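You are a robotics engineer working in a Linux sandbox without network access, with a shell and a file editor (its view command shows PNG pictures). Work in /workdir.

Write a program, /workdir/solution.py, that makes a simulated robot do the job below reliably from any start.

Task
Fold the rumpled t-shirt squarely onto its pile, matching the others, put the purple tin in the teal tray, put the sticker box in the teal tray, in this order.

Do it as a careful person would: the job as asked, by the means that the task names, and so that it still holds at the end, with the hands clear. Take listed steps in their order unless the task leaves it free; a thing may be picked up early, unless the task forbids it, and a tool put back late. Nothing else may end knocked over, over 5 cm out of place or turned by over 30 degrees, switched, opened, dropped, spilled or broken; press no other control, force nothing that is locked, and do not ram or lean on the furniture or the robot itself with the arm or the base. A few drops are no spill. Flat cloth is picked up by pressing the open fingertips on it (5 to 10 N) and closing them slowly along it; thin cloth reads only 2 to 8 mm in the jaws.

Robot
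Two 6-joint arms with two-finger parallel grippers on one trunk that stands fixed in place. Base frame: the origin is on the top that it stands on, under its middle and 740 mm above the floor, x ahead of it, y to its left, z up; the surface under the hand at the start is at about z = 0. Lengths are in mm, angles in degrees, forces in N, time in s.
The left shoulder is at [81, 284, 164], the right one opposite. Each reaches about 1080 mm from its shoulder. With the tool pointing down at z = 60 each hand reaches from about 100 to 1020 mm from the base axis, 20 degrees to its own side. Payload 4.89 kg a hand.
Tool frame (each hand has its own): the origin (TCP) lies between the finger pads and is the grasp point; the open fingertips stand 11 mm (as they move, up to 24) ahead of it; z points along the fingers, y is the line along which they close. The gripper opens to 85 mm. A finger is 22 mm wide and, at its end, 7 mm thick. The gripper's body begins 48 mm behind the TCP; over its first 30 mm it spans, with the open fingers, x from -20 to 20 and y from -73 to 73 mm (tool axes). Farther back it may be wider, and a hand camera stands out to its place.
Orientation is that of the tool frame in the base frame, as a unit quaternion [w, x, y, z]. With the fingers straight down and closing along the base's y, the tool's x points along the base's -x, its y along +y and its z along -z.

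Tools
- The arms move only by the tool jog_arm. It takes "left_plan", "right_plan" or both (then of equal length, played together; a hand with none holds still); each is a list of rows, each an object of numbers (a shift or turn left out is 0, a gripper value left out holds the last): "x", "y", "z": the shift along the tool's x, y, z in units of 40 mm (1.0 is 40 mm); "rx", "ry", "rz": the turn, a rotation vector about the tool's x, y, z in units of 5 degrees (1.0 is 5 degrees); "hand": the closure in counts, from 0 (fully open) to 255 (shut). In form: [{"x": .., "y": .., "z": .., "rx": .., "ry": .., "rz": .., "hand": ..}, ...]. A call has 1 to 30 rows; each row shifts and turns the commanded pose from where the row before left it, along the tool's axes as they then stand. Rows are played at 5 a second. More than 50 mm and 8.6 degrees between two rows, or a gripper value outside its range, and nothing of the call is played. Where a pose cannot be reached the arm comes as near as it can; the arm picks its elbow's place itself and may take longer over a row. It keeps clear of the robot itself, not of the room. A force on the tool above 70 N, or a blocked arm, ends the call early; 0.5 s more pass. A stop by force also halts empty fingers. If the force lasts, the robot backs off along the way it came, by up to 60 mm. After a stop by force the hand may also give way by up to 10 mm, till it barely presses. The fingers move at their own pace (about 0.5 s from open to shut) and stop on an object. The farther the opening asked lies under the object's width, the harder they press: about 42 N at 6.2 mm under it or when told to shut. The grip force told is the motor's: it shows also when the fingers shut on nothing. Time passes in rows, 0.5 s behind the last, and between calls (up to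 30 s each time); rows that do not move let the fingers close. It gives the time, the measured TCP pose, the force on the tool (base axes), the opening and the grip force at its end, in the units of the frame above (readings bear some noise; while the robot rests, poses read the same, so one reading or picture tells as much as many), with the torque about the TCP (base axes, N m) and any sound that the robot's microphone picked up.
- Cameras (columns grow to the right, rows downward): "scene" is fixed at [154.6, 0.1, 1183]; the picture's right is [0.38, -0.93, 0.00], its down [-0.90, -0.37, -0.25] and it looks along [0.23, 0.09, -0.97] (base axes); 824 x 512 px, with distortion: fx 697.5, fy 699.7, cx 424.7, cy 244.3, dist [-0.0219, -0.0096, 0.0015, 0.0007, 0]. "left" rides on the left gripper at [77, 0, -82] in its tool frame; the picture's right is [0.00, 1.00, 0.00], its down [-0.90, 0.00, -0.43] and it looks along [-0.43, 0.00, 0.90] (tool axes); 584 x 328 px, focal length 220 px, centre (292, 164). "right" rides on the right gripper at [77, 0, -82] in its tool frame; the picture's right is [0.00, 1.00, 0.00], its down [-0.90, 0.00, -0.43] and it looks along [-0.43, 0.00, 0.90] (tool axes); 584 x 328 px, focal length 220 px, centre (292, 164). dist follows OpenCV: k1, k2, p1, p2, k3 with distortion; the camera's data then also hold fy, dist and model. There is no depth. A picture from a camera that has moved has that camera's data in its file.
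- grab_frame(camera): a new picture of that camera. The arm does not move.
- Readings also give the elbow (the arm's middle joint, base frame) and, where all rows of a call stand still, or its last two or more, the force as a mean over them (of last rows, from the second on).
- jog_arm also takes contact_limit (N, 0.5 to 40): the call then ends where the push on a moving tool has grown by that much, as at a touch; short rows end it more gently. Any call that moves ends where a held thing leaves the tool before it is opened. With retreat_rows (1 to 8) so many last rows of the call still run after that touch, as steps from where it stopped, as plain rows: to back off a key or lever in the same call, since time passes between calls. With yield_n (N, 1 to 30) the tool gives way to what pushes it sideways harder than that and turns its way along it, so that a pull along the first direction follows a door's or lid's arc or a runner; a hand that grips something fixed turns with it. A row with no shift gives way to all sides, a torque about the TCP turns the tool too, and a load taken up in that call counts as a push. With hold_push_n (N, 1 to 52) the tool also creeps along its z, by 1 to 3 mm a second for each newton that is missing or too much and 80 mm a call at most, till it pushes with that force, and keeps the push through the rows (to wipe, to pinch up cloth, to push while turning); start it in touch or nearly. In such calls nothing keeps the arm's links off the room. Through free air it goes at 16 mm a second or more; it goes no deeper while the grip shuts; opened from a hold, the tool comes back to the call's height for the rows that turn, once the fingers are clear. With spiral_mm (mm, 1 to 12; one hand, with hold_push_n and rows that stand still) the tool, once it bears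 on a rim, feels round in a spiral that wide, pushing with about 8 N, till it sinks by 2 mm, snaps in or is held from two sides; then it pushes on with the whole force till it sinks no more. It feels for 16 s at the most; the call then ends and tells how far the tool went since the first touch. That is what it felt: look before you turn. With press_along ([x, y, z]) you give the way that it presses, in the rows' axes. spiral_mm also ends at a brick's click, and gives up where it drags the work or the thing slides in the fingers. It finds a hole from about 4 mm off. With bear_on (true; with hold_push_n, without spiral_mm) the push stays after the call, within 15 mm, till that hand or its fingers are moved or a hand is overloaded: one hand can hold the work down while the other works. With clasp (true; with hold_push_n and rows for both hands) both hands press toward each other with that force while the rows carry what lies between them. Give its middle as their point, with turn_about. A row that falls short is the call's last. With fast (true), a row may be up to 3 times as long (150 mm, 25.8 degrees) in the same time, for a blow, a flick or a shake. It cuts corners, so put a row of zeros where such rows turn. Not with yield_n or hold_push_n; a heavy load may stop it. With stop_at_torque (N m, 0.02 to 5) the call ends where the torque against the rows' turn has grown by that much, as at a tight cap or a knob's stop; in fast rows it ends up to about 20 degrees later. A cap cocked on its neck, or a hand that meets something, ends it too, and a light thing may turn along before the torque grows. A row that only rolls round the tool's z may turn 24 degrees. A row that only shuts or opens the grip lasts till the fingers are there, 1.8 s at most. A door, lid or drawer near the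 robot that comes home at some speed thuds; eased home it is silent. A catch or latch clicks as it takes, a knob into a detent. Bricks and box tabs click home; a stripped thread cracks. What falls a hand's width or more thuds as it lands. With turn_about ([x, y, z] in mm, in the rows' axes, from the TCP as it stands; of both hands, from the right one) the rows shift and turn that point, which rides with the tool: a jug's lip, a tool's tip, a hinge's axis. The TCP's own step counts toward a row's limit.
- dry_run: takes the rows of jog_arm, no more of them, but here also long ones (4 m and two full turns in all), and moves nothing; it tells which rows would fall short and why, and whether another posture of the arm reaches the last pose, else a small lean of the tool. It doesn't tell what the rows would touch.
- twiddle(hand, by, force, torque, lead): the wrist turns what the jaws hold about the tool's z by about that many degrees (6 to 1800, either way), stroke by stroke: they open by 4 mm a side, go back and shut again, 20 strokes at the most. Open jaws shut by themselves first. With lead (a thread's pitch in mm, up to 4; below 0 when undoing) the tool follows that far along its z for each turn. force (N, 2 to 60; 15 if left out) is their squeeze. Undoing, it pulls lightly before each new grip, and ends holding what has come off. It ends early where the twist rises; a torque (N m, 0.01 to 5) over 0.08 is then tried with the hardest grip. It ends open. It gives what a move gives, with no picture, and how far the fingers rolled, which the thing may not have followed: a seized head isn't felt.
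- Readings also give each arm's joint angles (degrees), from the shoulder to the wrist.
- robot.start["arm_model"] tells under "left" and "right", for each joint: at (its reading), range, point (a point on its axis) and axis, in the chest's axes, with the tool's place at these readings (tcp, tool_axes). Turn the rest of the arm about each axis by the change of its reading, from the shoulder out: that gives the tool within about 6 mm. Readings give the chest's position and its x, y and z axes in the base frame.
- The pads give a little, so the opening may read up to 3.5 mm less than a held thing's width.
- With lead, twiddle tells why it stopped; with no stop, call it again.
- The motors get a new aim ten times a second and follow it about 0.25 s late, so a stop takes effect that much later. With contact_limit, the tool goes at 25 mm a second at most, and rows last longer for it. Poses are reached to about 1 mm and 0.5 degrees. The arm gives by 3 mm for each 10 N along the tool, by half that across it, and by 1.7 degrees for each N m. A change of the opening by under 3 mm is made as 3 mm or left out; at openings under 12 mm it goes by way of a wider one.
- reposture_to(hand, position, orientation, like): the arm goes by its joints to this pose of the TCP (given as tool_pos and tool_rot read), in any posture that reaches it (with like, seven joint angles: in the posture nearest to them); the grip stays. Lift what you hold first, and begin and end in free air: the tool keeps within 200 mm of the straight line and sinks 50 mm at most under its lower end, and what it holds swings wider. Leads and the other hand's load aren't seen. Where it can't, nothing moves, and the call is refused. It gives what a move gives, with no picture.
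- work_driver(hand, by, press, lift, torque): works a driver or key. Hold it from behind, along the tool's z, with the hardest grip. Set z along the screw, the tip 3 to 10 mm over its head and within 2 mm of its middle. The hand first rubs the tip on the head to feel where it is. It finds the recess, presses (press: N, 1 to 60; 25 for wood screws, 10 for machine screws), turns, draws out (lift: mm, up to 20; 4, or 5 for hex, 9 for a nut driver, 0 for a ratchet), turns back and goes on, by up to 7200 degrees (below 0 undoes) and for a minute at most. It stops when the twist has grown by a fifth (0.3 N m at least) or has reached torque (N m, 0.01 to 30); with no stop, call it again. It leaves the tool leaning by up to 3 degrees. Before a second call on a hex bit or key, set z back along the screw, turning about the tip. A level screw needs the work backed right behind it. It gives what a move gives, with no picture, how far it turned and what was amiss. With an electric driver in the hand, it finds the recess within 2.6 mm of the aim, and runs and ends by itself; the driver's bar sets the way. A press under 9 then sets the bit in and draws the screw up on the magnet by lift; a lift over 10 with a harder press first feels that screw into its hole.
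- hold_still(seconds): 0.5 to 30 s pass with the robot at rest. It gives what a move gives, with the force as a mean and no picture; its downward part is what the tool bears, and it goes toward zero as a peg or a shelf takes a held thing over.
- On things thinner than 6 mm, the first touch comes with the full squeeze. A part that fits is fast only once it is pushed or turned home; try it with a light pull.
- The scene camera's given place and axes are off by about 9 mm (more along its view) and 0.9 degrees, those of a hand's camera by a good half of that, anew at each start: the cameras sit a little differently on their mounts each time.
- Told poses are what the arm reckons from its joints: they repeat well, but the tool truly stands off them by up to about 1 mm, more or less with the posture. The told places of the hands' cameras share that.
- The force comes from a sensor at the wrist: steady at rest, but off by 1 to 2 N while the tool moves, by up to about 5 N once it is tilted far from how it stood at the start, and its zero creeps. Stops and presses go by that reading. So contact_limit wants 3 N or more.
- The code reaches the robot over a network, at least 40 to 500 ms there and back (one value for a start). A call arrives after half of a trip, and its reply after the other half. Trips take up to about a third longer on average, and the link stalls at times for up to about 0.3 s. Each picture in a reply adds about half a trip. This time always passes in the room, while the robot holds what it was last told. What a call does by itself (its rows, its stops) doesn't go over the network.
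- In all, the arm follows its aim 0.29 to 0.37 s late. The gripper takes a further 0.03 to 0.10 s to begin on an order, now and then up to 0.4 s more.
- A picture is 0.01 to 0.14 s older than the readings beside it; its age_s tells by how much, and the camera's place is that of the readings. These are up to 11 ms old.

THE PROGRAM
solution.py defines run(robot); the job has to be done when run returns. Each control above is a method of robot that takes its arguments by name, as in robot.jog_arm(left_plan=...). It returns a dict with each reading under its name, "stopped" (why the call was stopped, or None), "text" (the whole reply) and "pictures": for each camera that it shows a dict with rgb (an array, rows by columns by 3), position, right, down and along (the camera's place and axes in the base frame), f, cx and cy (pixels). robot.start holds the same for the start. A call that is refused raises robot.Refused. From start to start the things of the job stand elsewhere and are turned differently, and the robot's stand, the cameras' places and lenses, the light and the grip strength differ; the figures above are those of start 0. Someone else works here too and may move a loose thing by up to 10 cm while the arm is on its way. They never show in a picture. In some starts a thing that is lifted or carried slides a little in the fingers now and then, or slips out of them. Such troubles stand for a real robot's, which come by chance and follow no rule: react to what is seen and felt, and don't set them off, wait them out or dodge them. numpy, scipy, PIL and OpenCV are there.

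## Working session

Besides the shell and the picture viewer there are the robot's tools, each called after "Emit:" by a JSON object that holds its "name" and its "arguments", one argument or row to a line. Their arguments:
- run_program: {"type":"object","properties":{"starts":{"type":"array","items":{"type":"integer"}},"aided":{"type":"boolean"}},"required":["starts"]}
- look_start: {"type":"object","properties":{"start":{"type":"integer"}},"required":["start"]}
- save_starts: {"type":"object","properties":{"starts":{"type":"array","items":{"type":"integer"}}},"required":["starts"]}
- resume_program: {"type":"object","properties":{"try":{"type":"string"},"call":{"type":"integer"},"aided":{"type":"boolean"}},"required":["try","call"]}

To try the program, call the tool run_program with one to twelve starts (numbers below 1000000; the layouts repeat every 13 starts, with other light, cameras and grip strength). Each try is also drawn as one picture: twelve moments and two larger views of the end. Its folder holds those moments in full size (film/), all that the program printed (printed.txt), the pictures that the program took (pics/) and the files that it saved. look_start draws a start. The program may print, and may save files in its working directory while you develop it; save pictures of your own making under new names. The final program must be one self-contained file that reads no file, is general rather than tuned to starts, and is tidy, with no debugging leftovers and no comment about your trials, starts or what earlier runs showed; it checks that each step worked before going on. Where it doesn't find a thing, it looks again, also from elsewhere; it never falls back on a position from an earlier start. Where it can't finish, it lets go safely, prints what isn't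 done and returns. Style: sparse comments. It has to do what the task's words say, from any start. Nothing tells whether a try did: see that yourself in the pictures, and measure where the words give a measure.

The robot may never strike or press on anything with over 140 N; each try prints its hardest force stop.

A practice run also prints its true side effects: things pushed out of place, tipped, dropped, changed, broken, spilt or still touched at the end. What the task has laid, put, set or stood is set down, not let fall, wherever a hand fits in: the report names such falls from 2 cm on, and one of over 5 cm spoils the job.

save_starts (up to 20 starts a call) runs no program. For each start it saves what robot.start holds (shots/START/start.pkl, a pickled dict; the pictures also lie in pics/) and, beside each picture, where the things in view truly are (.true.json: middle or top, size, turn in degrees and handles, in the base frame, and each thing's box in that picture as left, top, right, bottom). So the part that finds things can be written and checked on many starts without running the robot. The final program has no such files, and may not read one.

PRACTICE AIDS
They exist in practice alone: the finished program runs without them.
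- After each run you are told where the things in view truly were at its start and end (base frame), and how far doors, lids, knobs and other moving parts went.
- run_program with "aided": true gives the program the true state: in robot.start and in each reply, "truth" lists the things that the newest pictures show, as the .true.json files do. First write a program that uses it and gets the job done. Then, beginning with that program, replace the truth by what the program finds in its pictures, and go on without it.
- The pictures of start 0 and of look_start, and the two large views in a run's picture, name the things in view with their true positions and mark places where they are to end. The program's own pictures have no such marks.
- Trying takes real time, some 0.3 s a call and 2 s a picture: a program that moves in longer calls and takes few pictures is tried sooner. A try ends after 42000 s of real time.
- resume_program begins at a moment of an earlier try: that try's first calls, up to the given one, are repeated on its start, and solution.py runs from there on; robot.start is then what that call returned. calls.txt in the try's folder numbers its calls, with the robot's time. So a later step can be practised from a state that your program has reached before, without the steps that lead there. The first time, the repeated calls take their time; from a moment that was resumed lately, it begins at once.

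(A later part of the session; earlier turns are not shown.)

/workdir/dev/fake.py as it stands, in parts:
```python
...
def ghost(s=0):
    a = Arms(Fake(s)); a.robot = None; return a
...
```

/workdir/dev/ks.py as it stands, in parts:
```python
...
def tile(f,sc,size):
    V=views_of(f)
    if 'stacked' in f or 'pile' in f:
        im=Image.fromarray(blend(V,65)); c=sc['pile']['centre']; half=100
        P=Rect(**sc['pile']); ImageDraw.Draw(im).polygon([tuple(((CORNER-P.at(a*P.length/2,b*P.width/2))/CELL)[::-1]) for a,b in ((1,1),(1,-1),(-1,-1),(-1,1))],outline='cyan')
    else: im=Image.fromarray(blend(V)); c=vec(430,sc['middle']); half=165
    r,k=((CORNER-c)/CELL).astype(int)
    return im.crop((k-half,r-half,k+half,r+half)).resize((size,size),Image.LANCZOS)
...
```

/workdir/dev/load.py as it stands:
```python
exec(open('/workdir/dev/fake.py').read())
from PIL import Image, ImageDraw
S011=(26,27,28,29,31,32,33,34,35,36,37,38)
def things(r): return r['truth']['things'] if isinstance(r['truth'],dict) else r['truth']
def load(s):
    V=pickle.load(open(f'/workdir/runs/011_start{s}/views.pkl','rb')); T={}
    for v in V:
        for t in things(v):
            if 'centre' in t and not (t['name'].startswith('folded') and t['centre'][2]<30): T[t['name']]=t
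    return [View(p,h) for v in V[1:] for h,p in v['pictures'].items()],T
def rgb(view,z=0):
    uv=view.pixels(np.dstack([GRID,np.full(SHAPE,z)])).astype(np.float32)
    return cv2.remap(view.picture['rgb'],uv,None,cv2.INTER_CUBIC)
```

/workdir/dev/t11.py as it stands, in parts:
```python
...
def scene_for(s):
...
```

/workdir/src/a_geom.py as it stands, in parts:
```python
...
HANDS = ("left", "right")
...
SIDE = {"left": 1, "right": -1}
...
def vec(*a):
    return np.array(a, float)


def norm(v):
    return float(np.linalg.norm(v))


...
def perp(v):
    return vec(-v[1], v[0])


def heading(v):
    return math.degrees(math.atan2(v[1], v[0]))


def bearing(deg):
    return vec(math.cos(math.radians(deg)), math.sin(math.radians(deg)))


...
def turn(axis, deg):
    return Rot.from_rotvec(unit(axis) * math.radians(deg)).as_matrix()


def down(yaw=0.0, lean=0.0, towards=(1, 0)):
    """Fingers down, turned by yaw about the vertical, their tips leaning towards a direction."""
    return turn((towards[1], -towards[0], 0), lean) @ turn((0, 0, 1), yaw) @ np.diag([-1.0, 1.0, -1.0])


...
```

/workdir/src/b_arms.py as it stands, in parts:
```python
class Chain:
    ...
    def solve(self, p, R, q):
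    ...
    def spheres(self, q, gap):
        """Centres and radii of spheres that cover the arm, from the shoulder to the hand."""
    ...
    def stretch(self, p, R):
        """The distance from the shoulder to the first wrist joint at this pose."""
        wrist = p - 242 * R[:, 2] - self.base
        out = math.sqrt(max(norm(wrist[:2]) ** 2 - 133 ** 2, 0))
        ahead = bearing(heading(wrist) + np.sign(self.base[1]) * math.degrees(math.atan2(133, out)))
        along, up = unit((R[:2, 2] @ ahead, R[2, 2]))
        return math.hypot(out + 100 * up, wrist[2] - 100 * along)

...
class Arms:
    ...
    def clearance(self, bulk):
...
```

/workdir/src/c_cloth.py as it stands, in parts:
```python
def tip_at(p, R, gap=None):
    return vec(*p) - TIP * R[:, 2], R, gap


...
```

View /workdir/pics/v.png

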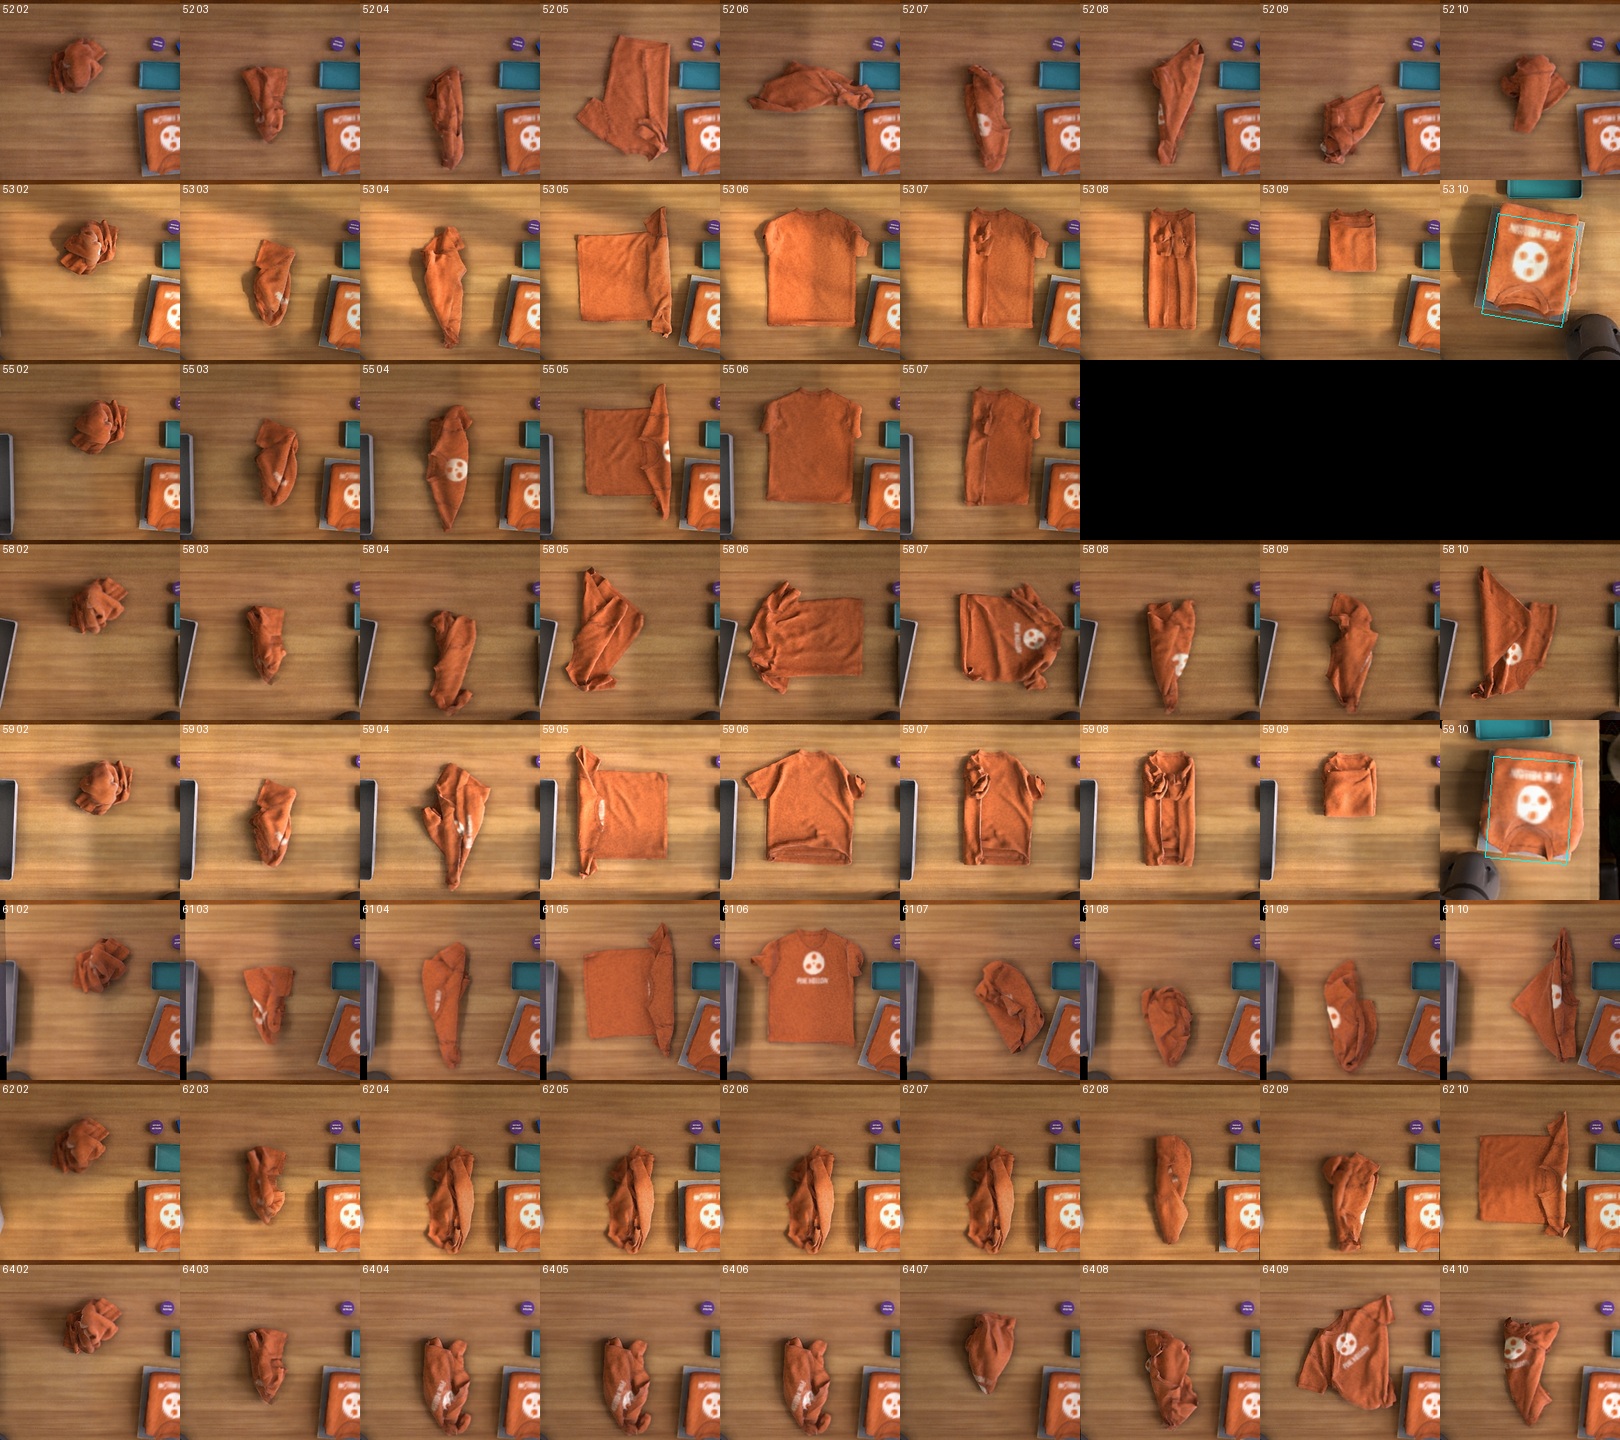

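```bash
cd /workdir; cat > dev/lg.sh <<'EOF'
grep -v "^           \[" runs/$1/log.txt | sed 's/ w=[0-9]*//; s/; the commanded pose is now the measured one//' | cut -c1-${2:-230}
EOF
sh dev/lg.sh 016_start52 | grep -B9 -A3 "160 N" | head -24; echo; sh dev/lg.sh 016_start55 | tail -12;  for s in 61 62 64; do echo == $s; sh dev/lg.sh 016_start$s 150 | grep -E "STAGE|TROUBLE|RECT|spread"; done
```

```text
KEEP 5 shirt call 64
STAGE laid area 103388.0 printed 0.0 hem None corner [628.  47.]
    #65 t=143.8 n=17  | l [611, 38, 100] e=[-1, 0, -2] F=[0.3, 0.0, 0.8] g=26.0/0.0 | r [218, -106, 101] e=[0, -2, -2] F=[0.3, 0.1, 0.1] g=26.5/0.0  
    #66 t=145.2 n=2  | l [611, 38, 31] e=[-1, 0, -2] F=[-0.1, -0.1, 0.8] g=26.0/0.1 | r [218, -105, 32] e=[0, -1, -1] F=[-0.4, 0.0, 1.8] g=26.5/0.1  
    #67 t=152.4 n=6 {'hold_push_n': 7} | l [611, 38, 27] e=[0, 0, -6] F=[0.1, -1.9, 6.9] g=3.9/4.6 | r [218, -106, 30] e=[0, -2, -4] F=[1.6, -1.1, 6.8] g=3.1/5.3  
    #68 t=157.9 n=22  | l [709, 198, 488] e=[0, -3, -2] F=[-0.7, 0.3, 0.0] g=3.6/3.2 | r [710, -198, 487] e=[-1, -1, -3] F=[0.2, 0.6, -0.3] g=2.1/3.0  
    #69 t=159.1 n=1  | l [709, 203, 488] e=[0, -3, -2] F=[-0.4, -0.7, -0.5] g=3.6/3.4 | r [710, -202, 487] e=[-1, -1, -3] F=[0.0, 0.5, 0.3] g=2.1/3.5  
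    #70 t=160.3 n=1  | l [709, 208, 488] e=[0, -3, -2] F=[-0.5, -0.5, -0.4] g=3.6/3.9 | r [711, -207, 486] e=[0, -1, -4] F=[0.4, 0.4, 0.4] g=2.1/3.0  
    #71 t=161.5 n=1  | l [709, 212, 488] e=[0, -3, -2] F=[0.0, -0.3, 0.1] g=3.6/3.9 | r [711, -211, 486] e=[0, 0, -4] F=[0.1, 0.4, -0.2] g=2.1/3.5  
    #72 t=165.8 n=17  | l [303, 216, 62] e=[64, 1, 28] F=[0.6, 0.0, 0.3] g=3.6/3.3 | r [316, -207, 78] e=[75, 3, 44] F=[-2.2, 0.2, 6.4] g=2.1/2.9 STOP stopped in row 17 (right hand): the force on the tool passed its limit at 160 N
TROUBLE stopped in row 17 (right hand): the force on the tool passed its limit at 160 N (the readings are from after the stop)
    #73 t=170.3 n=17  | l [397, 214, 34] e=[4, 0, 2] F=[0.1, 0.3, 0.4] g=3.6/3.2 | r [409, -211, 47] e=[2, -1, -1] F=[0.2, -0.1, 0.9] g=2.1/3.6  
    #74 t=171.7 n=1  | l [397, 214, 34] e=[4, 0, 2] F=[0.6, -0.1, 0.2] g=39.5/0.1 | r [409, -211, 47] e=[2, -1, -1] F=[0.2, 0.0, 0.8] g=40.0/0.1  
    #75 t=173.1 n=2  | l [398, 214, 119] e=[4, 0, 2] F=[-0.2, 0.0, -0.2] g=39.5/0.2 | r [407, -211, 132] e=[1, -1, -1] F=[0.1, 0.0, -0.1] g=40.0/0.0  

    #86 t=198.9 n=15  | l [450, 242, 439] e=[0, 2, -1] F=[-0.6, -0.4, 0.3] g=85.2/0.0 | r [450, -78, 437] e=[0, 2, -3] F=[-0.1, 0.3, -0.1] g=84.7/0.1  
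KEEP 7 shirt call 88
RECT [435, 38] -6.6 445 261 0.86
cannot too near the other arm at [563.  66.  62.]
    #89 t=204.8 n=14  | l [240, -54, 102] e=[-1, 1, -1] F=[-0.4, -0.2, 0.0] g=25.9/0.0 | r [552, -85, 100] e=[-1, 0, -3] F=[0.0, 0.6, -0.2] g=25.9/0.0  
    #90 t=206.0 n=2  | l [240, -54, 32] e=[0, 1, -1] F=[-0.1, -0.7, 0.1] g=25.9/0.1 | r [552, -85, 31] e=[-1, 0, -2] F=[0.0, 0.3, 0.9] g=25.9/0.7  
    #91 t=213.2 n=6 {'hold_push_n': 7} | l [240, -54, 27] e=[0, 0, -6] F=[-0.6, -0.6, 7.4] g=2.9/7.3 | r [552, -84, 29] e=[-1, 1, -4] F=[0.6, -0.2, 6.5] g=4.3/42.1  
    #92 t=215.6 n=7  | l [247, 54, 32] e=[0, -2, 2] F=[0.3, -1.6, 0.2] g=2.4/7.0 | r [561, 43, 27] e=[-1, 0, -4] F=[-2.4, -1.4, 0.5] g=3.6/42.6  ["left hand out of reach, approached as far as the arm can: row 7 (row 7: the arm wou
    #93 t=216.8 n=1  | l [247, 54, 32] e=[0, -2, 1] F=[0.1, -1.6, 1.4] g=21.6/0.0 | r [561, 43, 28] e=[-1, 0, -3] F=[-2.0, -0.5, 1.2] g=22.1/0.0  
    #94 t=217.8 n=2  | l [246, 59, 39] e=[-3, -19, -68] F=[-0.5, -1.5, 0.1] g=21.6/0.1 | r [562, 65, 58] e=[-1, -1, -49] F=[-1.8, -0.6, -1.7] g=21.6/0.1  ["left hand out of reach, approached as far as the arm can: row 1 (row 1: th
TROUBLE a hand fell short
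    #95 t=219.3 n=3  | l [246, 58, 151] e=[0, 0, 1] F=[0.1, -2.1, -0.7] g=21.6/0.0 | r [562, 65, 150] e=[0, 0, 0] F=[-1.5, -0.8, -1.8] g=21.6/0.1  
== 61
STAGE heap area 28052.0 printed 0.0 hem None corner None
STAGE drawn area 29224.0 printed 0.0 hem None corner None
STAGE hung area 44548.0 printed 0.0 hem None corner None
spread [407, 300] -85.7 L 324 W 299 neck 0 full 1.0 sleeves 244 area 111460.0
STAGE laid area 111460.0 printed 0.0 hem [[258, 289], [556, 311]] corner [258. 289.]
spread [235, 139] -3.0 L 424 W 311 neck 10 full 1.0 sleeves 168 area 131976.0
STAGE laid area 131976.0 printed 3992.0 hem [[223, -16], [247, 294]] corner None
TROUBLE no cloth in the fingers
STAGE heap area 50292.0 printed 0.0 hem None corner None
STAGE drawn area 35496.0 printed 0.0 hem None corner None
STAGE hung area 47592.0 printed 0.0 hem None corner None
STAGE laid area 53304.0 printed 0.0 hem None corner [375. 210.]
TROUBLE the shirt would not lie flat
== 62
STAGE heap area 28092.0 printed 0.0 hem None corner None
STAGE drawn area 27640.0 printed 0.0 hem None corner None
STAGE hung area 43440.0 printed 0.0 hem None corner None
TROUBLE no way to reach it
STAGE hung area 43712.0 printed 0.0 hem None corner None
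TROUBLE no way to reach it
STAGE heap area 43420.0 printed 0.0 hem None corner None
TROUBLE no way to reach it
STAGE heap area 43460.0 printed 0.0 hem None corner None
STAGE drawn area 37592.0 printed 0.0 hem None corner None
STAGE hung area 43056.0 printed 0.0 hem None corner None
spread [401, 198] -90.4 L 320 W 304 neck -1 full 1.0 sleeves 214 area 108372.0
STAGE laid area 108372.0 printed 0.0 hem [[250, 199], [553, 197]] corner [553.2 197.2]
TROUBLE the shirt would not lie flat
== 64
STAGE heap area 28200.0 printed 0.0 hem None corner None
STAGE drawn area 27692.0 printed 0.0 hem None corner None
STAGE hung area 37484.0 printed 284.0 hem None corner None
TROUBLE no way to reach it
STAGE hung area 37504.0 printed 292.0 hem None corner None
TROUBLE no way to reach it
STAGE heap area 37144.0 printed 284.0 hem None corner None
STAGE drawn area 35308.0 printed 0.0 hem None corner None
STAGE hung area 45784.0 printed 0.0 hem None corner None
STAGE laid area 97852.0 printed 4204.0 hem None corner None
STAGE drawn area 40472.0 printed 0.0 hem None corner None
TROUBLE the shirt would not lie flat
```

```bash
cd /workdir; sh dev/lg.sh 016_start55 700 | grep -E "#92|#94" | cut -c150-; sh dev/lg.sh 016_start52 900 | grep "#72" | cut -c200-; grep -B4 -A2 "no cloth" runs/016_start61/log.txt | grep -v "^           \[" | cut -c1-200; sh dev/lg.sh 016_start62 | grep cannot | sed 's/ at .*//; s/\[.*//' | sort | uniq -c;  sh dev/lg.sh 016_start62 | grep cannot | head -4; sh dev/lg.sh 016_start64 | grep cannot | head -3; sh dev/lg.sh 016_start52 | grep -B4 "left the tool" | head -6;  sh dev/lg.sh 016_start58 170 | sed -n '/KEEP 6/,/KEEP 7/p' | grep -v cannot; grep -h "out of reach" runs/016_*/log.txt | cut -c1-20,150-330
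```

```text
ft hand out of reach, approached as far as the arm can: row 7 (row 7: the arm would meet the robot's body; short by 4.0 mm and 2.0 degrees)"]
0.1  ["left hand out of reach, approached as far as the arm can: row 1 (row 1: the arm would meet the robot's body; short by 30.0 mm and 0.0 degrees)"]
 tool passed its limit at 160 N (the readings are from after the stop) 
    #87 t=184.8 w=70759 n=1  | l [568, -19, 499] e=[-1, 1, -1] F=[-1.0, -0.1, -0.2] g=0.0/33.5 | r [273, -5, 497] e=[2, 1, -3] F=[1.9, 0.0, 0.0] g=2.4/33.1  
    #88 t=185.8 w=70777 n=1  | l [573, -20, 498] e=[-1, 1, -2] F=[-2.2, 0.3, -0.7] g=0.0/33.6 | r [268, -5, 497] e=[2, 1, -3] F=[2.2, 0.1, 0.0] g=2.4/33.1  
TROUBLE no cloth in the fingers
    #89 t=188.1 w=70804 n=8  | l [399, 286, 467] e=[-1, 2, -3] F=[0.3, 0.3, -0.3] g=29.9/0.1  
     34 cannot no way to reach it
    147 cannot too near the mast, left
    147 cannot too near the mast, right
cannot too near the mast, left at [146.   6. 150.]
cannot too near the mast, left at [146.   6. 150.]
cannot too near the mast, left at [146.   6. 150.]
cannot too near the mast, left at [146.   6. 150.]
cannot too near the mast, right at [453. 126. 150.]
cannot too near the mast, right at [453. 126. 150.]
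cannot too near the mast, right at [450. 218. 440.]
STAGE hung area 49188.0 printed 0.0 hem None corner None
    #104 t=255.7 n=16  | l [175, 24, 101] e=[-1, 1, -2] F=[-0.4, -0.1, 0.4] g=26.0/0.1 | r [597, -90, 102] e=[-2, 0, -1] F=[0.0, -0.3, 0.4] g=26.0/0.0  
    #105 t=257.1 n=2  | l [175, 24, 32] e=[-1, 1, -1] F=[-0.1, 0.1, 0.7] g=26.5/0.0 | r [597, -89, 32] e=[-2, 0, -1] F=[-0.1, 0.1, 0.3] g=26.0/0.0  
    #106 t=264.5 n=6 {'hold_push_n': 7} | l [176, 24, 27] e=[0, 1, -6] F=[0.3, 0.9, 8.1] g=3.9/6.6 | r [597, -89, 27] e=[-2, 1, -6] F=[0.7, -1.1, 5.2] g=2.1/3.4  
    #107 t=266.6 n=15  | l [187, 29, 241] e=[-25, -243, -159] F=[-0.7, 0.2, 0.3] g=2.9/3.6 | r [589, -76, 242] e=[-39, -348, -158] F=[0.0, 0.0, -0.1] g=0.8/0.1 STOP stopped in row 6 (right hand): the held thing left the tool 
TROUBLE stopped in row 6 (right hand): the held thing left the tool
KEEP 6 shirt call 82
spread [406, -308] 92.3 L 416 W 272 neck 23 full 0.962 sleeves 198 area 120916.0
STAGE laid area 120916.0 printed 0.0 hem [[542, -310], [270, -306]] corner [ 542.  -310.5]
    #83 t=167.5 n=15  | l [529, -292, 99] e=[1, 3, -4] F=[-0.4, -0.6, -0.7] g=26.2/0.1 | r [285, -293, 102] e=[0, -1, -2] F=[0.4, 0.4, 0.2] g=25.8/0.0  
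    #84 t=168.7 n=2  | l [528, -293, 29] e=[1, 3, -4] F=[-0.2, 0.2, -0.2] g=26.2/0.1 | r [285, -293, 32] e=[0, -1, -1] F=[0.4, 0.1, 0.3] g=25.8/0.0  
    #85 t=175.9 n=6 {'hold_push_n': 7} | l [528, -293, 27] e=[1, 2, -6] F=[0.5, -1.0, 6.5] g=4.2/7.3 | r [286, -292, 28] e=[0, -1, -5] F=[-1.0, 2.0, 7.1] g=5.7/8.7  
    #86 t=179.4 n=14  | l [535, -402, 494] e=[3, -1, -6] F=[1.9, -0.3, 0.0] g=3.4/5.1 | r [308, -403, 498] e=[0, 1, -2] F=[0.8, 1.2, -0.4] g=5.3/6.6  
    #87 t=180.4 n=1  | l [539, -403, 495] e=[3, -1, -5] F=[2.0, -0.5, -0.1] g=3.4/4.8 | r [304, -403, 498] e=[0, 1, -2] F=[0.7, -0.1, -0.7] g=5.3/7.6  
    #88 t=181.4 n=1  | l [544, -403, 495] e=[3, -1, -5] F=[1.6, -0.1, 0.3] g=3.4/5.6 | r [299, -404, 498] e=[0, 1, -2] F=[1.7, -0.5, -0.6] g=5.3/7.8  
    #89 t=182.3 n=1  | l [547, -402, 495] e=[2, 0, -5] F=[1.0, -0.4, -0.3] g=3.4/5.4 | r [295, -404, 498] e=[0, 0, -2] F=[2.3, 0.5, -0.4] g=5.3/8.0  
    #90 t=183.2 n=1  | l [552, -402, 495] e=[3, -1, -5] F=[-0.5, -0.4, 0.4] g=3.4/5.7 | r [291, -404, 498] e=[0, 1, -2] F=[3.5, 0.7, -0.7] g=5.3/8.2  
    #91 t=187.5 n=17  | l [549, -9, 31] e=[0, 0, -3] F=[-0.4, -0.8, 1.5] g=3.4/4.6 | r [291, -12, 31] e=[0, 0, -3] F=[0.7, 0.0, 1.3] g=5.3/8.3  
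    #92 t=188.6 n=1  | l [549, -9, 30] e=[0, 0, -4] F=[-0.1, 0.0, 0.7] g=30.4/0.2 | r [291, -12, 31] e=[0, 0, -3] F=[0.7, 0.0, 0.6] g=30.4/0.0  
    #93 t=189.8 n=2  | l [550, -9, 115] e=[1, 1, -4] F=[-0.2, 0.1, -0.7] g=30.4/0.0 | r [291, -12, 116] e=[1, 0, -3] F=[0.1, 0.1, -1.3] g=30.4/0.1  
    #94 t=190.8 n=1  | l [550, -10, 146] e=[1, 0, -4] F=[-0.6, -0.2, -0.5] g=30.4/0.0 | r [291, -12, 147] e=[1, 0, -3] F=[0.6, 0.6, -0.5] g=30.4/0.1  
    #95 t=194.4 n=14  | l [453, 38, 436] e=[3, -1, -4] F=[-0.2, 0.2, -0.5] g=85.1/0.0 | r [450, -281, 438] e=[0, 0, -2] F=[0.0, 0.1, -0.5] g=85.1/0.1  
KEEP 7 shirt call 97
    #92 t=215.6 w=70.6  ["left hand out of reach, approached as far as the arm can: row 7 (row 7: the arm would meet the robot's body; short by 4.0 mm and 2.0 degrees)"]
    #94 t=217.8 w=70 g=21.6/0.1  ["left hand out of reach, approached as far as the arm can: row 1 (row 1: the arm would meet the robot's body; short by 30.0 mm and 0.0 degrees)"]
    #73 t=146.3 w=704/3.7  ["left hand out of reach, approached as far as the arm can: row 17 (row 17: the arm would meet the robot's body; short by 14.0 mm and 0.0 degrees)"]
```

```bash
cd /workdir; python3 - <<'EOF'
exec(open('/workdir/dev/ks.py').read().split("if __name__")[0])
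L=[(53,6),(53,8),(53,9),(53,10),(59,6),(59,8),(59,9),(59,10),(52,5),(58,6),(58,7),(64,9)]
W=Image.new('RGB',(1760,1320))
for n,(s,k) in enumerate(L):
    d=f'/workdir/runs/016_start{s}'; sc=pickle.load(open(d+'/scene.pkl','rb'))
    W.paste(tile(glob.glob(f'{d}/k{k:02d}*')[0],sc,440),(n%4*440,n//4*440))
W.save('/workdir/pics/v.png')
EOF
for s in 53 59; do grep -A1 -E "KEEP (9|10) " runs/016_start$s/log.txt | cut -c1-100; done
```

```text
KEEP 9 shirt call 109
RECT [541, 38] -0.8 227 180 0.901
--
KEEP 10 stacked call 125
    #126 t=261.4 w=71553 n=6  | r [526, -312, 226] e=[1, -1, -4] F=[-0.7, 0.2, -0.2] g=85.1/0.1  
KEEP 9 shirt call 108
RECT [525, -95] -0.0 236 200 0.875
--
KEEP 10 stacked call 124
    #125 t=281.6 w=71879 n=5  | r [516, -536, 228] e=[0, 0, -2] F=[0.1, -0.2, 0.4] g=84.7/0.1  
```

View /workdir/pics/v.png

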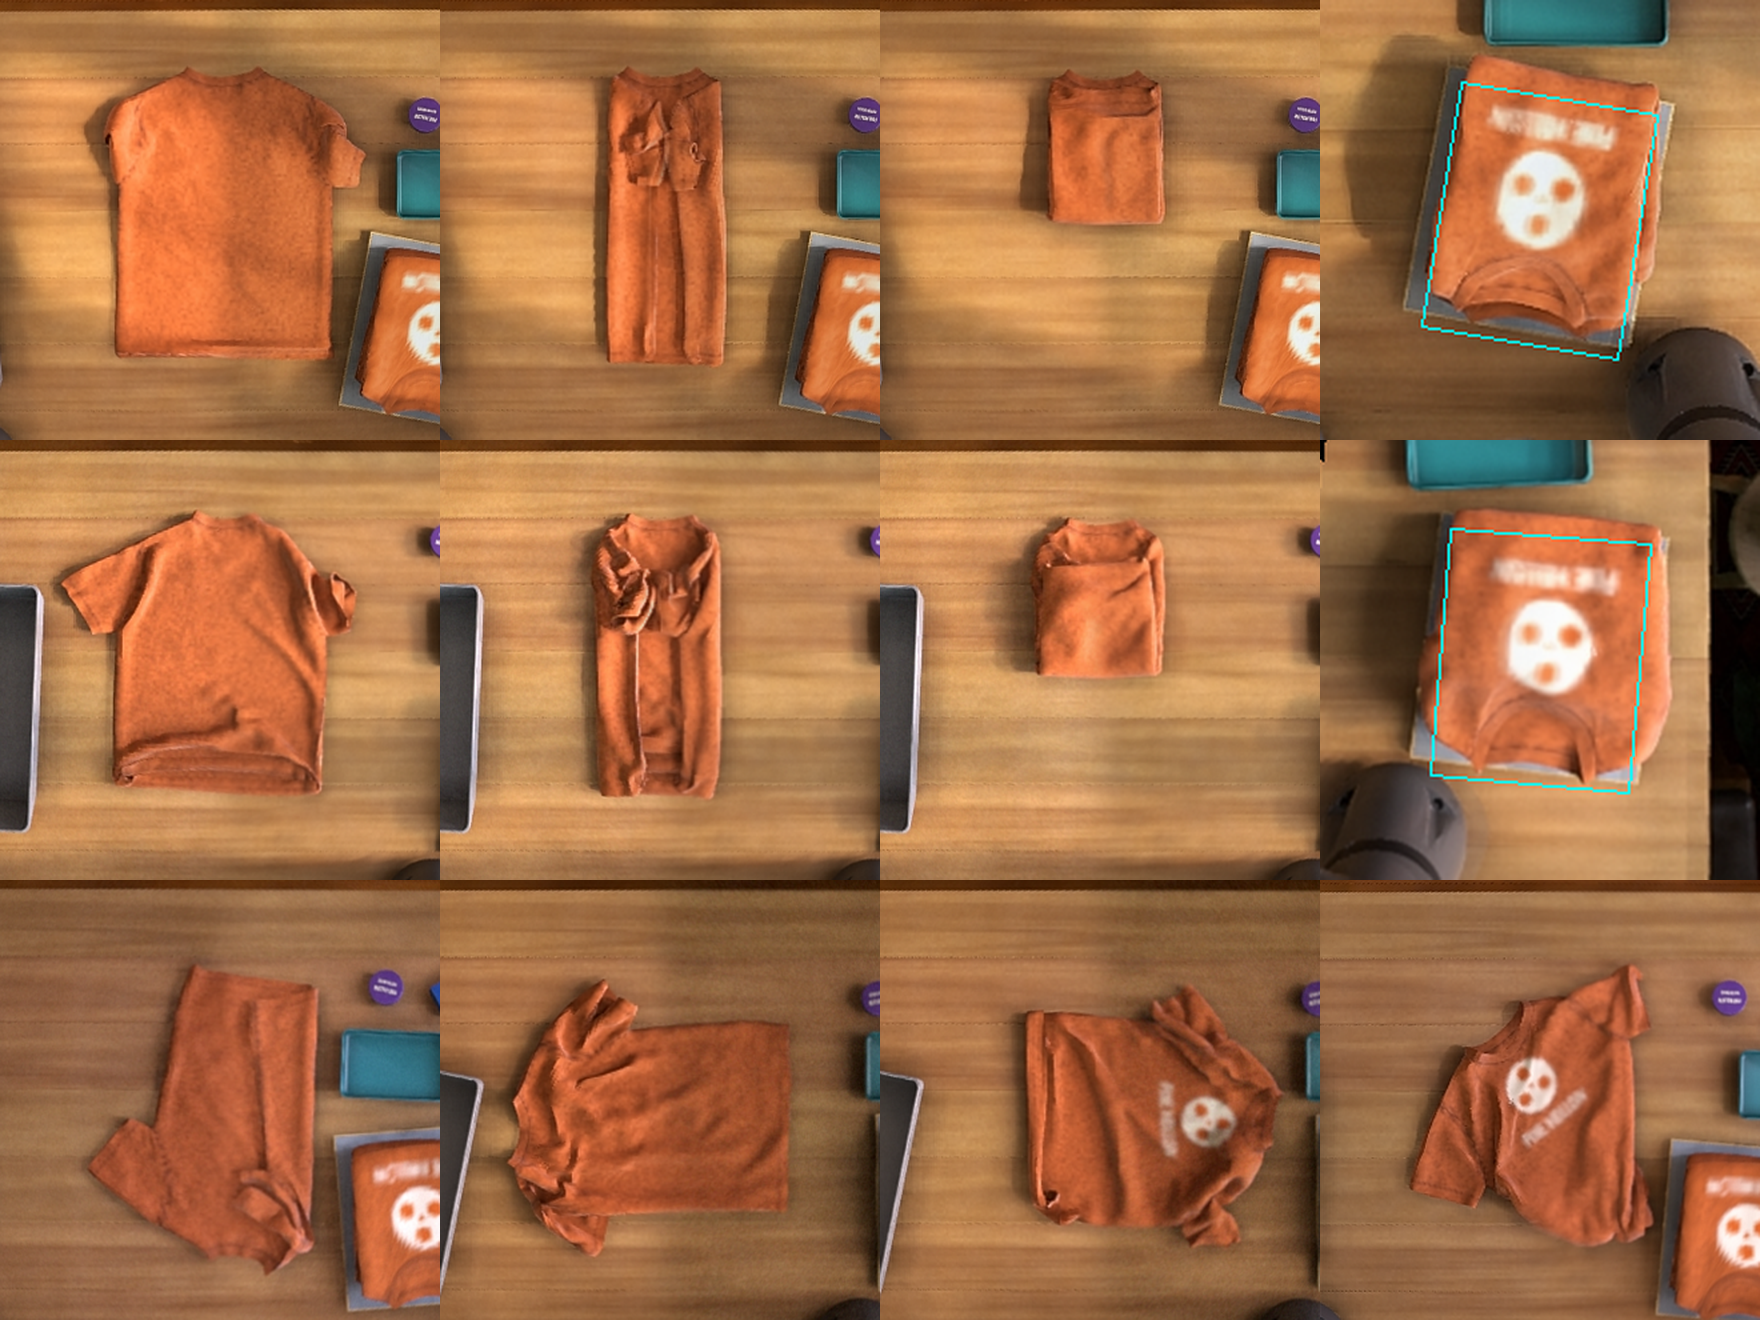

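```bash
cd /workdir; ls runs/016_start53/pics | tail -3; cat > dev/t13.py <<'EOF'
exec(open('/workdir/dev/t11.py').read().split("if __name__")[0])
def pose(h,centre,z,yaw,pitch,splay,twist,half=76):
    axis=bearing(yaw)
    tip=(*(centre+SIDE[h]*half*perp(axis)),z)
    return tip_at(tip, turn((*perp(axis),0),pitch) @ turn((*axis,0),-splay*SIDE[h]) @ down(yaw-twist*SIDE[h]))
for s in map(int,sys.argv[1].split(',')):
    sc,T=scene_for(s); a=sc.a; P=sc.pile; yaw=heading(P.axis)
    c=P.centre-P.axis*(114-30)
    opts={}
    for h in HANDS:
        L=[]
        for pitch in (-15,0,15,30,45,60,70):
            for splay in (0,10,20,30,45):
                for tw in (90,):
                    q=a.joints[h]; ok=True
                    p1,R1,_=pose(h,c,P.top+16,yaw,pitch,splay,tw)
                    p0,R0=a.aim[h]
                    for t in np.linspace(0,1,12)[1:]:
                        R=R0@Rot.from_rotvec(Rot.from_matrix(R0.T@R1).as_rotvec()*t).as_matrix()
                        q=a.chain[h].solve(p0+(p1-p0)*t+(120*math.sin(t*math.pi),0,0),R,q)
                        if q is None: ok=False; break
                    if ok: L.append((pitch,splay,tw,a.chain[h].spheres(q,30),a.chain[h].stretch(p1,R1)))
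        opts[h]=L
    res=[]
    for l in opts['left']:
        for r in opts['right']:
            room=a.clearance(dict(left=l[3],right=r[3])); room={k:v for k,v in room.items() if 'things' not in k or v<0}
            k=min(room,key=room.get); res.append((round(room[k]),l[:2],r[:2],k,round(l[4])))
    res.sort(key=lambda x:-x[0])
    good=sorted([x for x in res if x[0]>=5],key=lambda x:max(x[1][0],x[2][0])+0.3*(x[1][1]+x[2][1]))
    print(s%13,len(opts['left']),len(opts['right']),'best',res[:2],'\n    least pitch',good[:3])
EOF
(python3 dev/t13.py 26,27,29,32,33 > /tmp/o1 2>&1 &  python3 dev/t13.py 34,35,36,38 > /tmp/o2 2>&1; wait); cat /tmp/o1 /tmp/o2 | cut -c1-260
```

```text
202_right.png
204_right.json
204_right.png
0 35 25 best [(19, (70, 45), (60, 45), 'the other arm', 414), (18, (15, 45), (60, 45), 'the other arm', 379)] 
    least pitch [(5, (0, 45), (30, 20), "right arm's own links", 377), (5, (15, 45), (30, 20), "right arm's own links", 379), (5, (30, 45), (30, 20), "right arm's own links", 385)]
1 35 26 best [(29, (-15, 45), (45, 0), "right arm's own links", 330), (29, (0, 30), (45, 0), "right arm's own links", 396)] 
    least pitch [(29, (45, 0), (45, 0), "right arm's own links", 632), (16, (30, 0), (45, 0), 'the other arm', 595), (29, (30, 10), (45, 0), "right arm's own links", 549)]
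3 35 28 best [(46, (-15, 45), (45, 0), "right arm's own links", 289), (46, (0, 30), (45, 0), "right arm's own links", 354)] 
    least pitch [(24, (0, 0), (30, 0), "right arm's own links", 493), (24, (30, 0), (30, 0), "right arm's own links", 549), (23, (15, 0), (30, 0), 'the other arm', 519)]
6 27 25 best [(-10, (60, 20), (60, 0), 'the other arm', 772), (-11, (45, 10), (60, 0), 'the other arm', 810)] 
    least pitch []
7 25 25 best [(-17, (60, 20), (70, 0), 'things on the table, right', 806), (-17, (70, 30), (70, 0), 'things on the table, right', 764)] 
    least pitch []
8 35 27 best [(18, (0, 30), (30, 45), "right arm's own links", 448), (18, (0, 45), (30, 45), "right arm's own links", 397)] 
    least pitch [(8, (15, 20), (30, 45), 'the other arm', 498), (8, (30, 20), (30, 45), 'the other arm', 508), (7, (-15, 20), (30, 45), 'the other arm', 487)]
9 35 23 best [(30, (-15, 20), (45, 0), "right arm's own links", 313), (30, (-15, 30), (45, 0), "right arm's own links", 275)] 
    least pitch [(8, (-15, 10), (-15, 0), 'the mast, left', 354), (15, (-15, 20), (-15, 0), "right arm's own links", 313), (15, (-15, 30), (-15, 0), "right arm's own links", 275)]
10 35 26 best [(35, (70, 45), (45, 0), 'the other arm', 406), (34, (70, 30), (45, 0), 'the other arm', 497)] 
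    least pitch [(9, (30, 20), (30, 0), 'the other arm', 485), (17, (30, 30), (30, 0), 'the other arm', 436), (5, (15, 30), (30, 0), 'the other arm', 422)]
12 35 25 best [(17, (-15, 45), (45, 0), "right arm's own links", 299), (17, (0, 30), (45, 0), "right arm's own links", 360)] 
    least pitch [(17, (30, 0), (45, 0), "right arm's own links", 549), (17, (45, 0), (45, 0), "right arm's own links", 579), (9, (15, 0), (45, 0), 'the other arm', 523)]
```

```bash
cd /workdir; sh dev/lg.sh 016_start59 170 | sed -n '/KEEP 5/,/KEEP 7/p' | grep -v cannot | head -18; sh dev/lg.sh 016_start53 170 | sed -n '/KEEP 5/,/KEEP 6/p' | grep -v cannot | sed -n '6,11p'; sh dev/lg.sh 016_start61 170 | sed -n '/KEEP 6/,/KEEP 7/p' | grep -v cannot | sed -n '5,8p'; grep -h "hold_push" runs/016_*/log.txt | grep -o "g=[0-9./]*" | tr '\n' ' '; cat runs/016_start53/pics/204_right.json | cut -c1-300; ls runs/016_start59/film
```

```text
KEEP 5 shirt call 61
spread [407, -234] 88.9 L 330 W 303 neck 0 full 1.0 sleeves 225 area 113820.0
STAGE laid area 113820.0 printed 380.0 hem [[558, -236], [256, -230]] corner [ 256.  -230.5]
    #62 t=129.5 n=15  | l [544, -221, 99] e=[0, 1, -4] F=[0.2, 0.0, 0.4] g=25.9/0.0 | r [270, -216, 100] e=[-1, 0, -3] F=[1.0, -0.2, 1.1] g=26.2/0.1  
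    #63 t=130.6 n=2  | l [544, -220, 29] e=[0, 1, -4] F=[0.3, 0.1, 0.7] g=25.9/0.1 | r [270, -215, 30] e=[-1, 0, -3] F=[1.0, 0.1, 0.9] g=26.2/0.0  
    #64 t=137.6 n=6 {'hold_push_n': 7} | l [544, -220, 26] e=[0, 1, -7] F=[-0.8, 1.9, 8.1] g=3.5/4.9 | r [271, -215, 27] e=[-1, 1, -6] F=[-0.3, -0.1, 4.4] g=2.8/7.0  
    #65 t=143.5 n=25  | l [740, 22, 497] e=[0, -2, -3] F=[-0.5, 0.4, -0.4] g=2.1/25.7 | r [743, -228, 494] e=[3, 2, -6] F=[0.1, -0.8, 0.1] g=2.8/7.3  
    #66 t=144.4 n=1  | l [740, 27, 496] e=[0, -2, -4] F=[-0.4, 0.3, -0.2] g=2.1/25.2 | r [743, -232, 495] e=[3, 2, -5] F=[-0.1, -0.5, 0.2] g=2.8/6.9  
    #67 t=145.4 n=1  | l [740, 31, 497] e=[0, -1, -3] F=[-0.1, 0.4, -0.3] g=2.1/25.9 | r [742, -237, 495] e=[2, 2, -5] F=[0.4, 0.4, -0.2] g=2.8/6.5  
    #68 t=146.4 n=1  | l [740, 36, 498] e=[0, -1, -2] F=[-0.3, 0.2, 0.2] g=2.1/25.9 | r [742, -242, 495] e=[2, 2, -5] F=[0.6, 0.2, 0.8] g=2.8/6.8  
    #69 t=147.4 n=1  | l [740, 40, 497] e=[0, -2, -3] F=[-0.3, 0.2, -0.3] g=2.1/25.4 | r [743, -246, 495] e=[3, 1, -5] F=[0.7, 0.5, -0.3] g=2.8/7.0  
    #70 t=148.3 n=1  | l [740, 44, 497] e=[0, -2, -3] F=[-0.2, -0.4, 0.0] g=2.1/25.9 | r [743, -250, 494] e=[3, 2, -6] F=[0.6, 0.5, 0.7] g=2.8/7.0  
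    #71 t=149.3 n=1  | l [740, 48, 498] e=[1, -2, -2] F=[-0.4, -0.8, -0.2] g=2.1/25.5 | r [743, -255, 494] e=[3, 2, -6] F=[0.8, 1.1, 0.4] g=2.8/6.8  
    #72 t=153.6 n=17  | l [249, 51, 33] e=[-1, 0, -1] F=[1.1, -2.0, 0.8] g=2.1/26.1 | r [249, -257, 32] e=[-1, 0, -2] F=[0.9, 2.1, 0.9] g=2.8/7.1  
    #73 t=154.7 n=1  | l [249, 51, 33] e=[-1, 0, -1] F=[0.8, -0.1, 0.1] g=30.1/0.0 | r [250, -257, 32] e=[0, -1, -2] F=[1.2, 0.5, 0.5] g=29.7/0.0  
    #74 t=155.9 n=2  | l [249, 50, 117] e=[-1, -1, -2] F=[0.6, 0.0, -0.6] g=30.1/0.2 | r [250, -257, 117] e=[0, -1, -2] F=[0.2, 0.3, 0.9] g=29.7/0.1  
    #75 t=156.9 n=1  | l [249, 50, 149] e=[-1, -1, -1] F=[0.4, -0.2, -0.5] g=30.1/0.0 | r [250, -257, 149] e=[0, 0, -1] F=[0.3, 0.0, 0.5] g=29.7/0.0  
    #76 t=162.8 n=25  | l [450, 55, 439] e=[0, -2, -1] F=[0.1, -0.2, -0.2] g=84.7/0.1 | r [452, -263, 437] e=[2, 0, -3] F=[1.2, -0.1, 0.4] g=85.0/0.0  
    #65 t=128.4 n=6 {'hold_push_n': 7} | l [542, 220, 26] e=[0, 0, -7] F=[-0.7, 0.1, 7.1] g=2.1/43.1 | r [263, 206, 26] e=[-1, 0, -6] F=[1.0, 0.1, 7.0] g=2.1/42.7  
    #66 t=134.4 n=25  | l [744, 174, 497] e=[0, 0, -3] F=[0.6, 0.9, 0.0] g=1.5/42.7 | r [744, -85, 498] e=[0, 1, -2] F=[-1.4, 0.3, 1.4] g=2.1/42.9  
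    #67 t=135.4 n=1  | l [745, 179, 497] e=[1, 0, -3] F=[0.8, 0.1, 0.1] g=1.5/42.6 | r [744, -89, 497] e=[0, 1, -3] F=[-1.4, 0.8, 1.5] g=2.1/43.3  
    #68 t=136.3 n=1  | l [744, 183, 496] e=[0, 0, -4] F=[0.5, 0.0, 0.1] g=1.5/42.9 | r [744, -94, 498] e=[0, 1, -2] F=[-1.2, 0.8, 1.0] g=2.1/43.3  
    #69 t=137.2 n=1  | l [745, 188, 496] e=[1, 1, -4] F=[0.7, -0.2, 0.0] g=1.5/42.8 | r [744, -98, 498] e=[1, 1, -2] F=[-1.2, 0.7, 1.7] g=2.1/42.9  
    #70 t=138.2 n=1  | l [744, 192, 496] e=[0, 0, -4] F=[0.8, -0.2, 0.2] g=1.5/42.5 | r [744, -102, 497] e=[0, 1, -3] F=[-0.5, 0.9, 1.2] g=2.1/42.9  
    #81 t=167.1 n=2  | l [274, 278, 38] e=[13, -1, 4] F=[-0.1, 0.4, 0.1] g=26.0/0.1 | r [238, -4, 31] e=[-2, -2, -2] F=[0.3, 0.1, 0.9] g=26.4/0.2  
    #82 t=175.4 n=6 {'hold_push_n': 7} | l [274, 278, 26] e=[13, -1, -6] F=[-1.7, 0.1, 7.1] g=1.5/32.5 | r [238, -3, 26] e=[-1, -1, -7] F=[-0.6, -0.8, 8.0] g=4.8/3.7  
    #83 t=181.1 n=24  | l [551, -18, 499] e=[-1, 1, -1] F=[-0.1, 0.9, -0.4] g=0.0/32.6 | r [290, -6, 497] e=[2, 1, -3] F=[-0.4, 0.1, 0.4] g=2.4/32.7  
    #84 t=182.1 n=1  | l [554, -19, 499] e=[-1, 1, -1] F=[-0.3, 0.7, 0.6] g=0.0/33.2 | r [286, -6, 496] e=[2, 0, -4] F=[0.4, -0.2, -0.3] g=2.4/32.7  
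g=4.4/5.5 g=3.6/21.6 g=2.3/21.8 g=3.9/4.6 g=3.1/5.3 g=4.4/5.5 g=4.4/6.4 g=3.9/6.6 g=2.1/3.4 g=4.4/3.3 g=2.1/42.4 g=4.4/9.1 g=3.6/6.0 g=2.1/43.1 g=2.1/42.7 g=3.2/6.2 g=4.8/7.4 g=1.5/43.0 g=4.4/7.4 g=3.6/4.7 g=3.6/9.5 g=7.2/21.0 g=7.6/23.4 g=3.1/10.2 g=4.1/42.9 g=4.3/7.6 g=3.6/5.9 g=3.1/5.5 g=3.6/9.4 g=5.3/9.0 g=2.9/7.3 g=4.3/42.1 g=4.6/12.4 g=4.2/9.2 g=6.5/10.5 g=4.9/38.4 g=4.9/8.2 g=4.2/7.3 g=5.7/8.7 g=4.9/10.0 g=4.2/39.0 g=4.2/4.4 g=6.5/12.7 g=3.4/12.2 g=3.8/4.5 g=3.5/9.4 g=3.8/25.9 g=3.5/4.9 g=2.8/7.0 g=3.1/9.3 g=2.8/4.2 g=3.1/25.7 g=4.5/8.3 g=3.1/5.6 g=3.8/5.8 g=6.3/12.3 g=6.3/14.9 g=2.4/32.1 g=5.5/6.6 g=3.5/9.8 g=4.8/4.1 g=3.3/6.1 g=1.5/32.5 g=4.8/3.7 g=4.0/5.6 g=5.3/6.5 g=5.3/5.1 g=3.5/9.9 g=2.9/4.2 g=4.8/32.6 g=4.0/7.2 g=5.2/5.6 g=4.4/25.7 g=4.4/26.3 g=4.4/5.4 g=4.8/4.2 g=3.6/5.6 g=3.5/27.1 g=3.5/3.9 g=6.1/11.5 g=4.0/27.1 g=4.0/26.9 g=4.5/6.3 {"position": [457.8, -342.0, 321.2], "right": [0.0048, 1.0, 0.0004], "down": [0.9527, -0.0047, 0.3041], "along": [0.3041, -0.001, -0.9527], "f": 220.3, "cx": 292.0, "cy": 164.0, "age_s": 0.049}
00_0s.png
01_23s.png
02_44s.png
03_64s.png
04_88s.png
05_107s.png
06_138s.png
07_163s.png
08_201s.png
09_252s.png
10_296s.png
11_345s.png
```

```bash
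cd /workdir; grep -rh -i "fall short\|would be\|reached" runs/*/printed.txt runs/*/log.txt 2>/dev/null | grep -v "out of reach" | cut -c1-260 | sort | uniq -c | sort -rn | head -8; grep -l "out of reach" runs/016_*/log.txt; sh dev/lg.sh 016_start61 | grep -B1 -A1 "out of reach" | cut -c1-200; cat > dev/t14.py <<'EOF'
exec(open('/workdir/dev/t11.py').read().split("if __name__")[0])
a=ghost(0)
def show(tag,p,R,gap):
    h='left'; q=a.joints[h]; p0,R0=a.aim[h]
    for t in np.linspace(0,1,20)[1:]:
        q=a.chain[h].solve(p0+(p-p0)*t,R0@Rot.from_rotvec(Rot.from_matrix(R0.T@R).as_rotvec()*t).as_matrix(),q)
    b={h:a.chain[h].spheres(q,gap),'right':a.chain['right'].spheres(a.joints['right'],85)}
    c,r=b[h]; D=np.linalg.norm(c[:14,None]-c[23:],axis=2)-r[:14,None]-r[23:]; i,j=np.unravel_index(D.argmin(),D.shape)
    print(tag,q,{k:round(v) for k,v in a.clearance(b).items() if 'left' in k},(i,j+23))
show('fold',vec(247,54,32),down(0,43,(0,-1)),3)
show('rel',vec(246,59,39),down(0,45,(0,-1)),22)
show('hem',vec(274,278,38),down(-93),26)
show('hem',vec(274,278,38),down(-93+180),26)
show('lay',vec(262,290,40),down(-90),3)
show('lay',vec(250,292,34),down(-90),3)
EOF
python3 dev/t14.py
```

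```text
     11 right hand would fall short: row 1, 2 (row 1: the arm would meet the other arm; short by 62.0 mm and 0.0 degrees; no clear posture reaches the last pose from here)
      1 right hand would fall short: row 1, 2 (row 1: the arm would meet the other arm; short by 63.0 mm and 0.0 degrees; no clear posture reaches the last pose from here)
runs/016_start55/log.txt
runs/016_start61/log.txt
    #72 t=142.2 n=1  | l [737, 291, 498] e=[1, -3, -2] F=[-0.5, -2.3, -0.4] g=3.3/33.1 | r [734, -9, 498] e=[-2, 0, -2] F=[-1.1, 1.4, 0.2] g=2.9/5.3  
    #73 t=146.3 n=17  | l [261, 293, 38] e=[11, -1, 4] F=[0.6, -2.8, 0.0] g=3.3/32.8 | r [248, -11, 32] e=[-2, -1, -2] F=[1.0, 2.1, 1.1] g=2.4/3.7  ["left hand out of reach, approached as far as the a
    #74 t=147.4 n=1  | l [262, 293, 39] e=[12, 0, 5] F=[-0.3, -0.1, 0.1] g=29.9/0.0 | r [248, -10, 32] e=[-1, -1, -2] F=[0.0, -0.2, 0.6] g=29.7/0.0  
fold [ 17.9  15.9 160.1 192.   49.5  23.8] {"left arm's own links": 26, 'the base, left': 64, 'the mast, left': 125, 'things on the table, left': 34} (np.int64(4), np.int64(27))Traceback (most recent call last):
  File "/workdir/dev/t14.py", line 11, in <module>
    show('rel',vec(246,59,39),down(0,45,(0,-1)),22)
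    ~~~~^^^^^^^^^^^^^^^^^^^^^^^^^^^^^^^^^^^^^^^^^^^
  File "/workdir/dev/t14.py", line 7, in show
    b={h:a.chain[h].spheres(q,gap),'right':a.chain['right'].spheres(a.joints['right'],85)}
         ~~~~~~~~~~~~~~~~~~^^^^^^^
  File "/workdir/src/b_arms.py", line 38, in spheres
    tcp, R, P, _ = self.forward(q)
                   ~~~~~~~~~~~~^^^
  File "/workdir/src/b_arms.py", line 18, in forward
    turns = Rot.from_rotvec(self.axis * np.radians(q - self.at)[:, None]).as_matrix()
                                                   ~~^~~~~~~~~
TypeError: unsupported operand type(s) for -: 'NoneType' and 'float'
```

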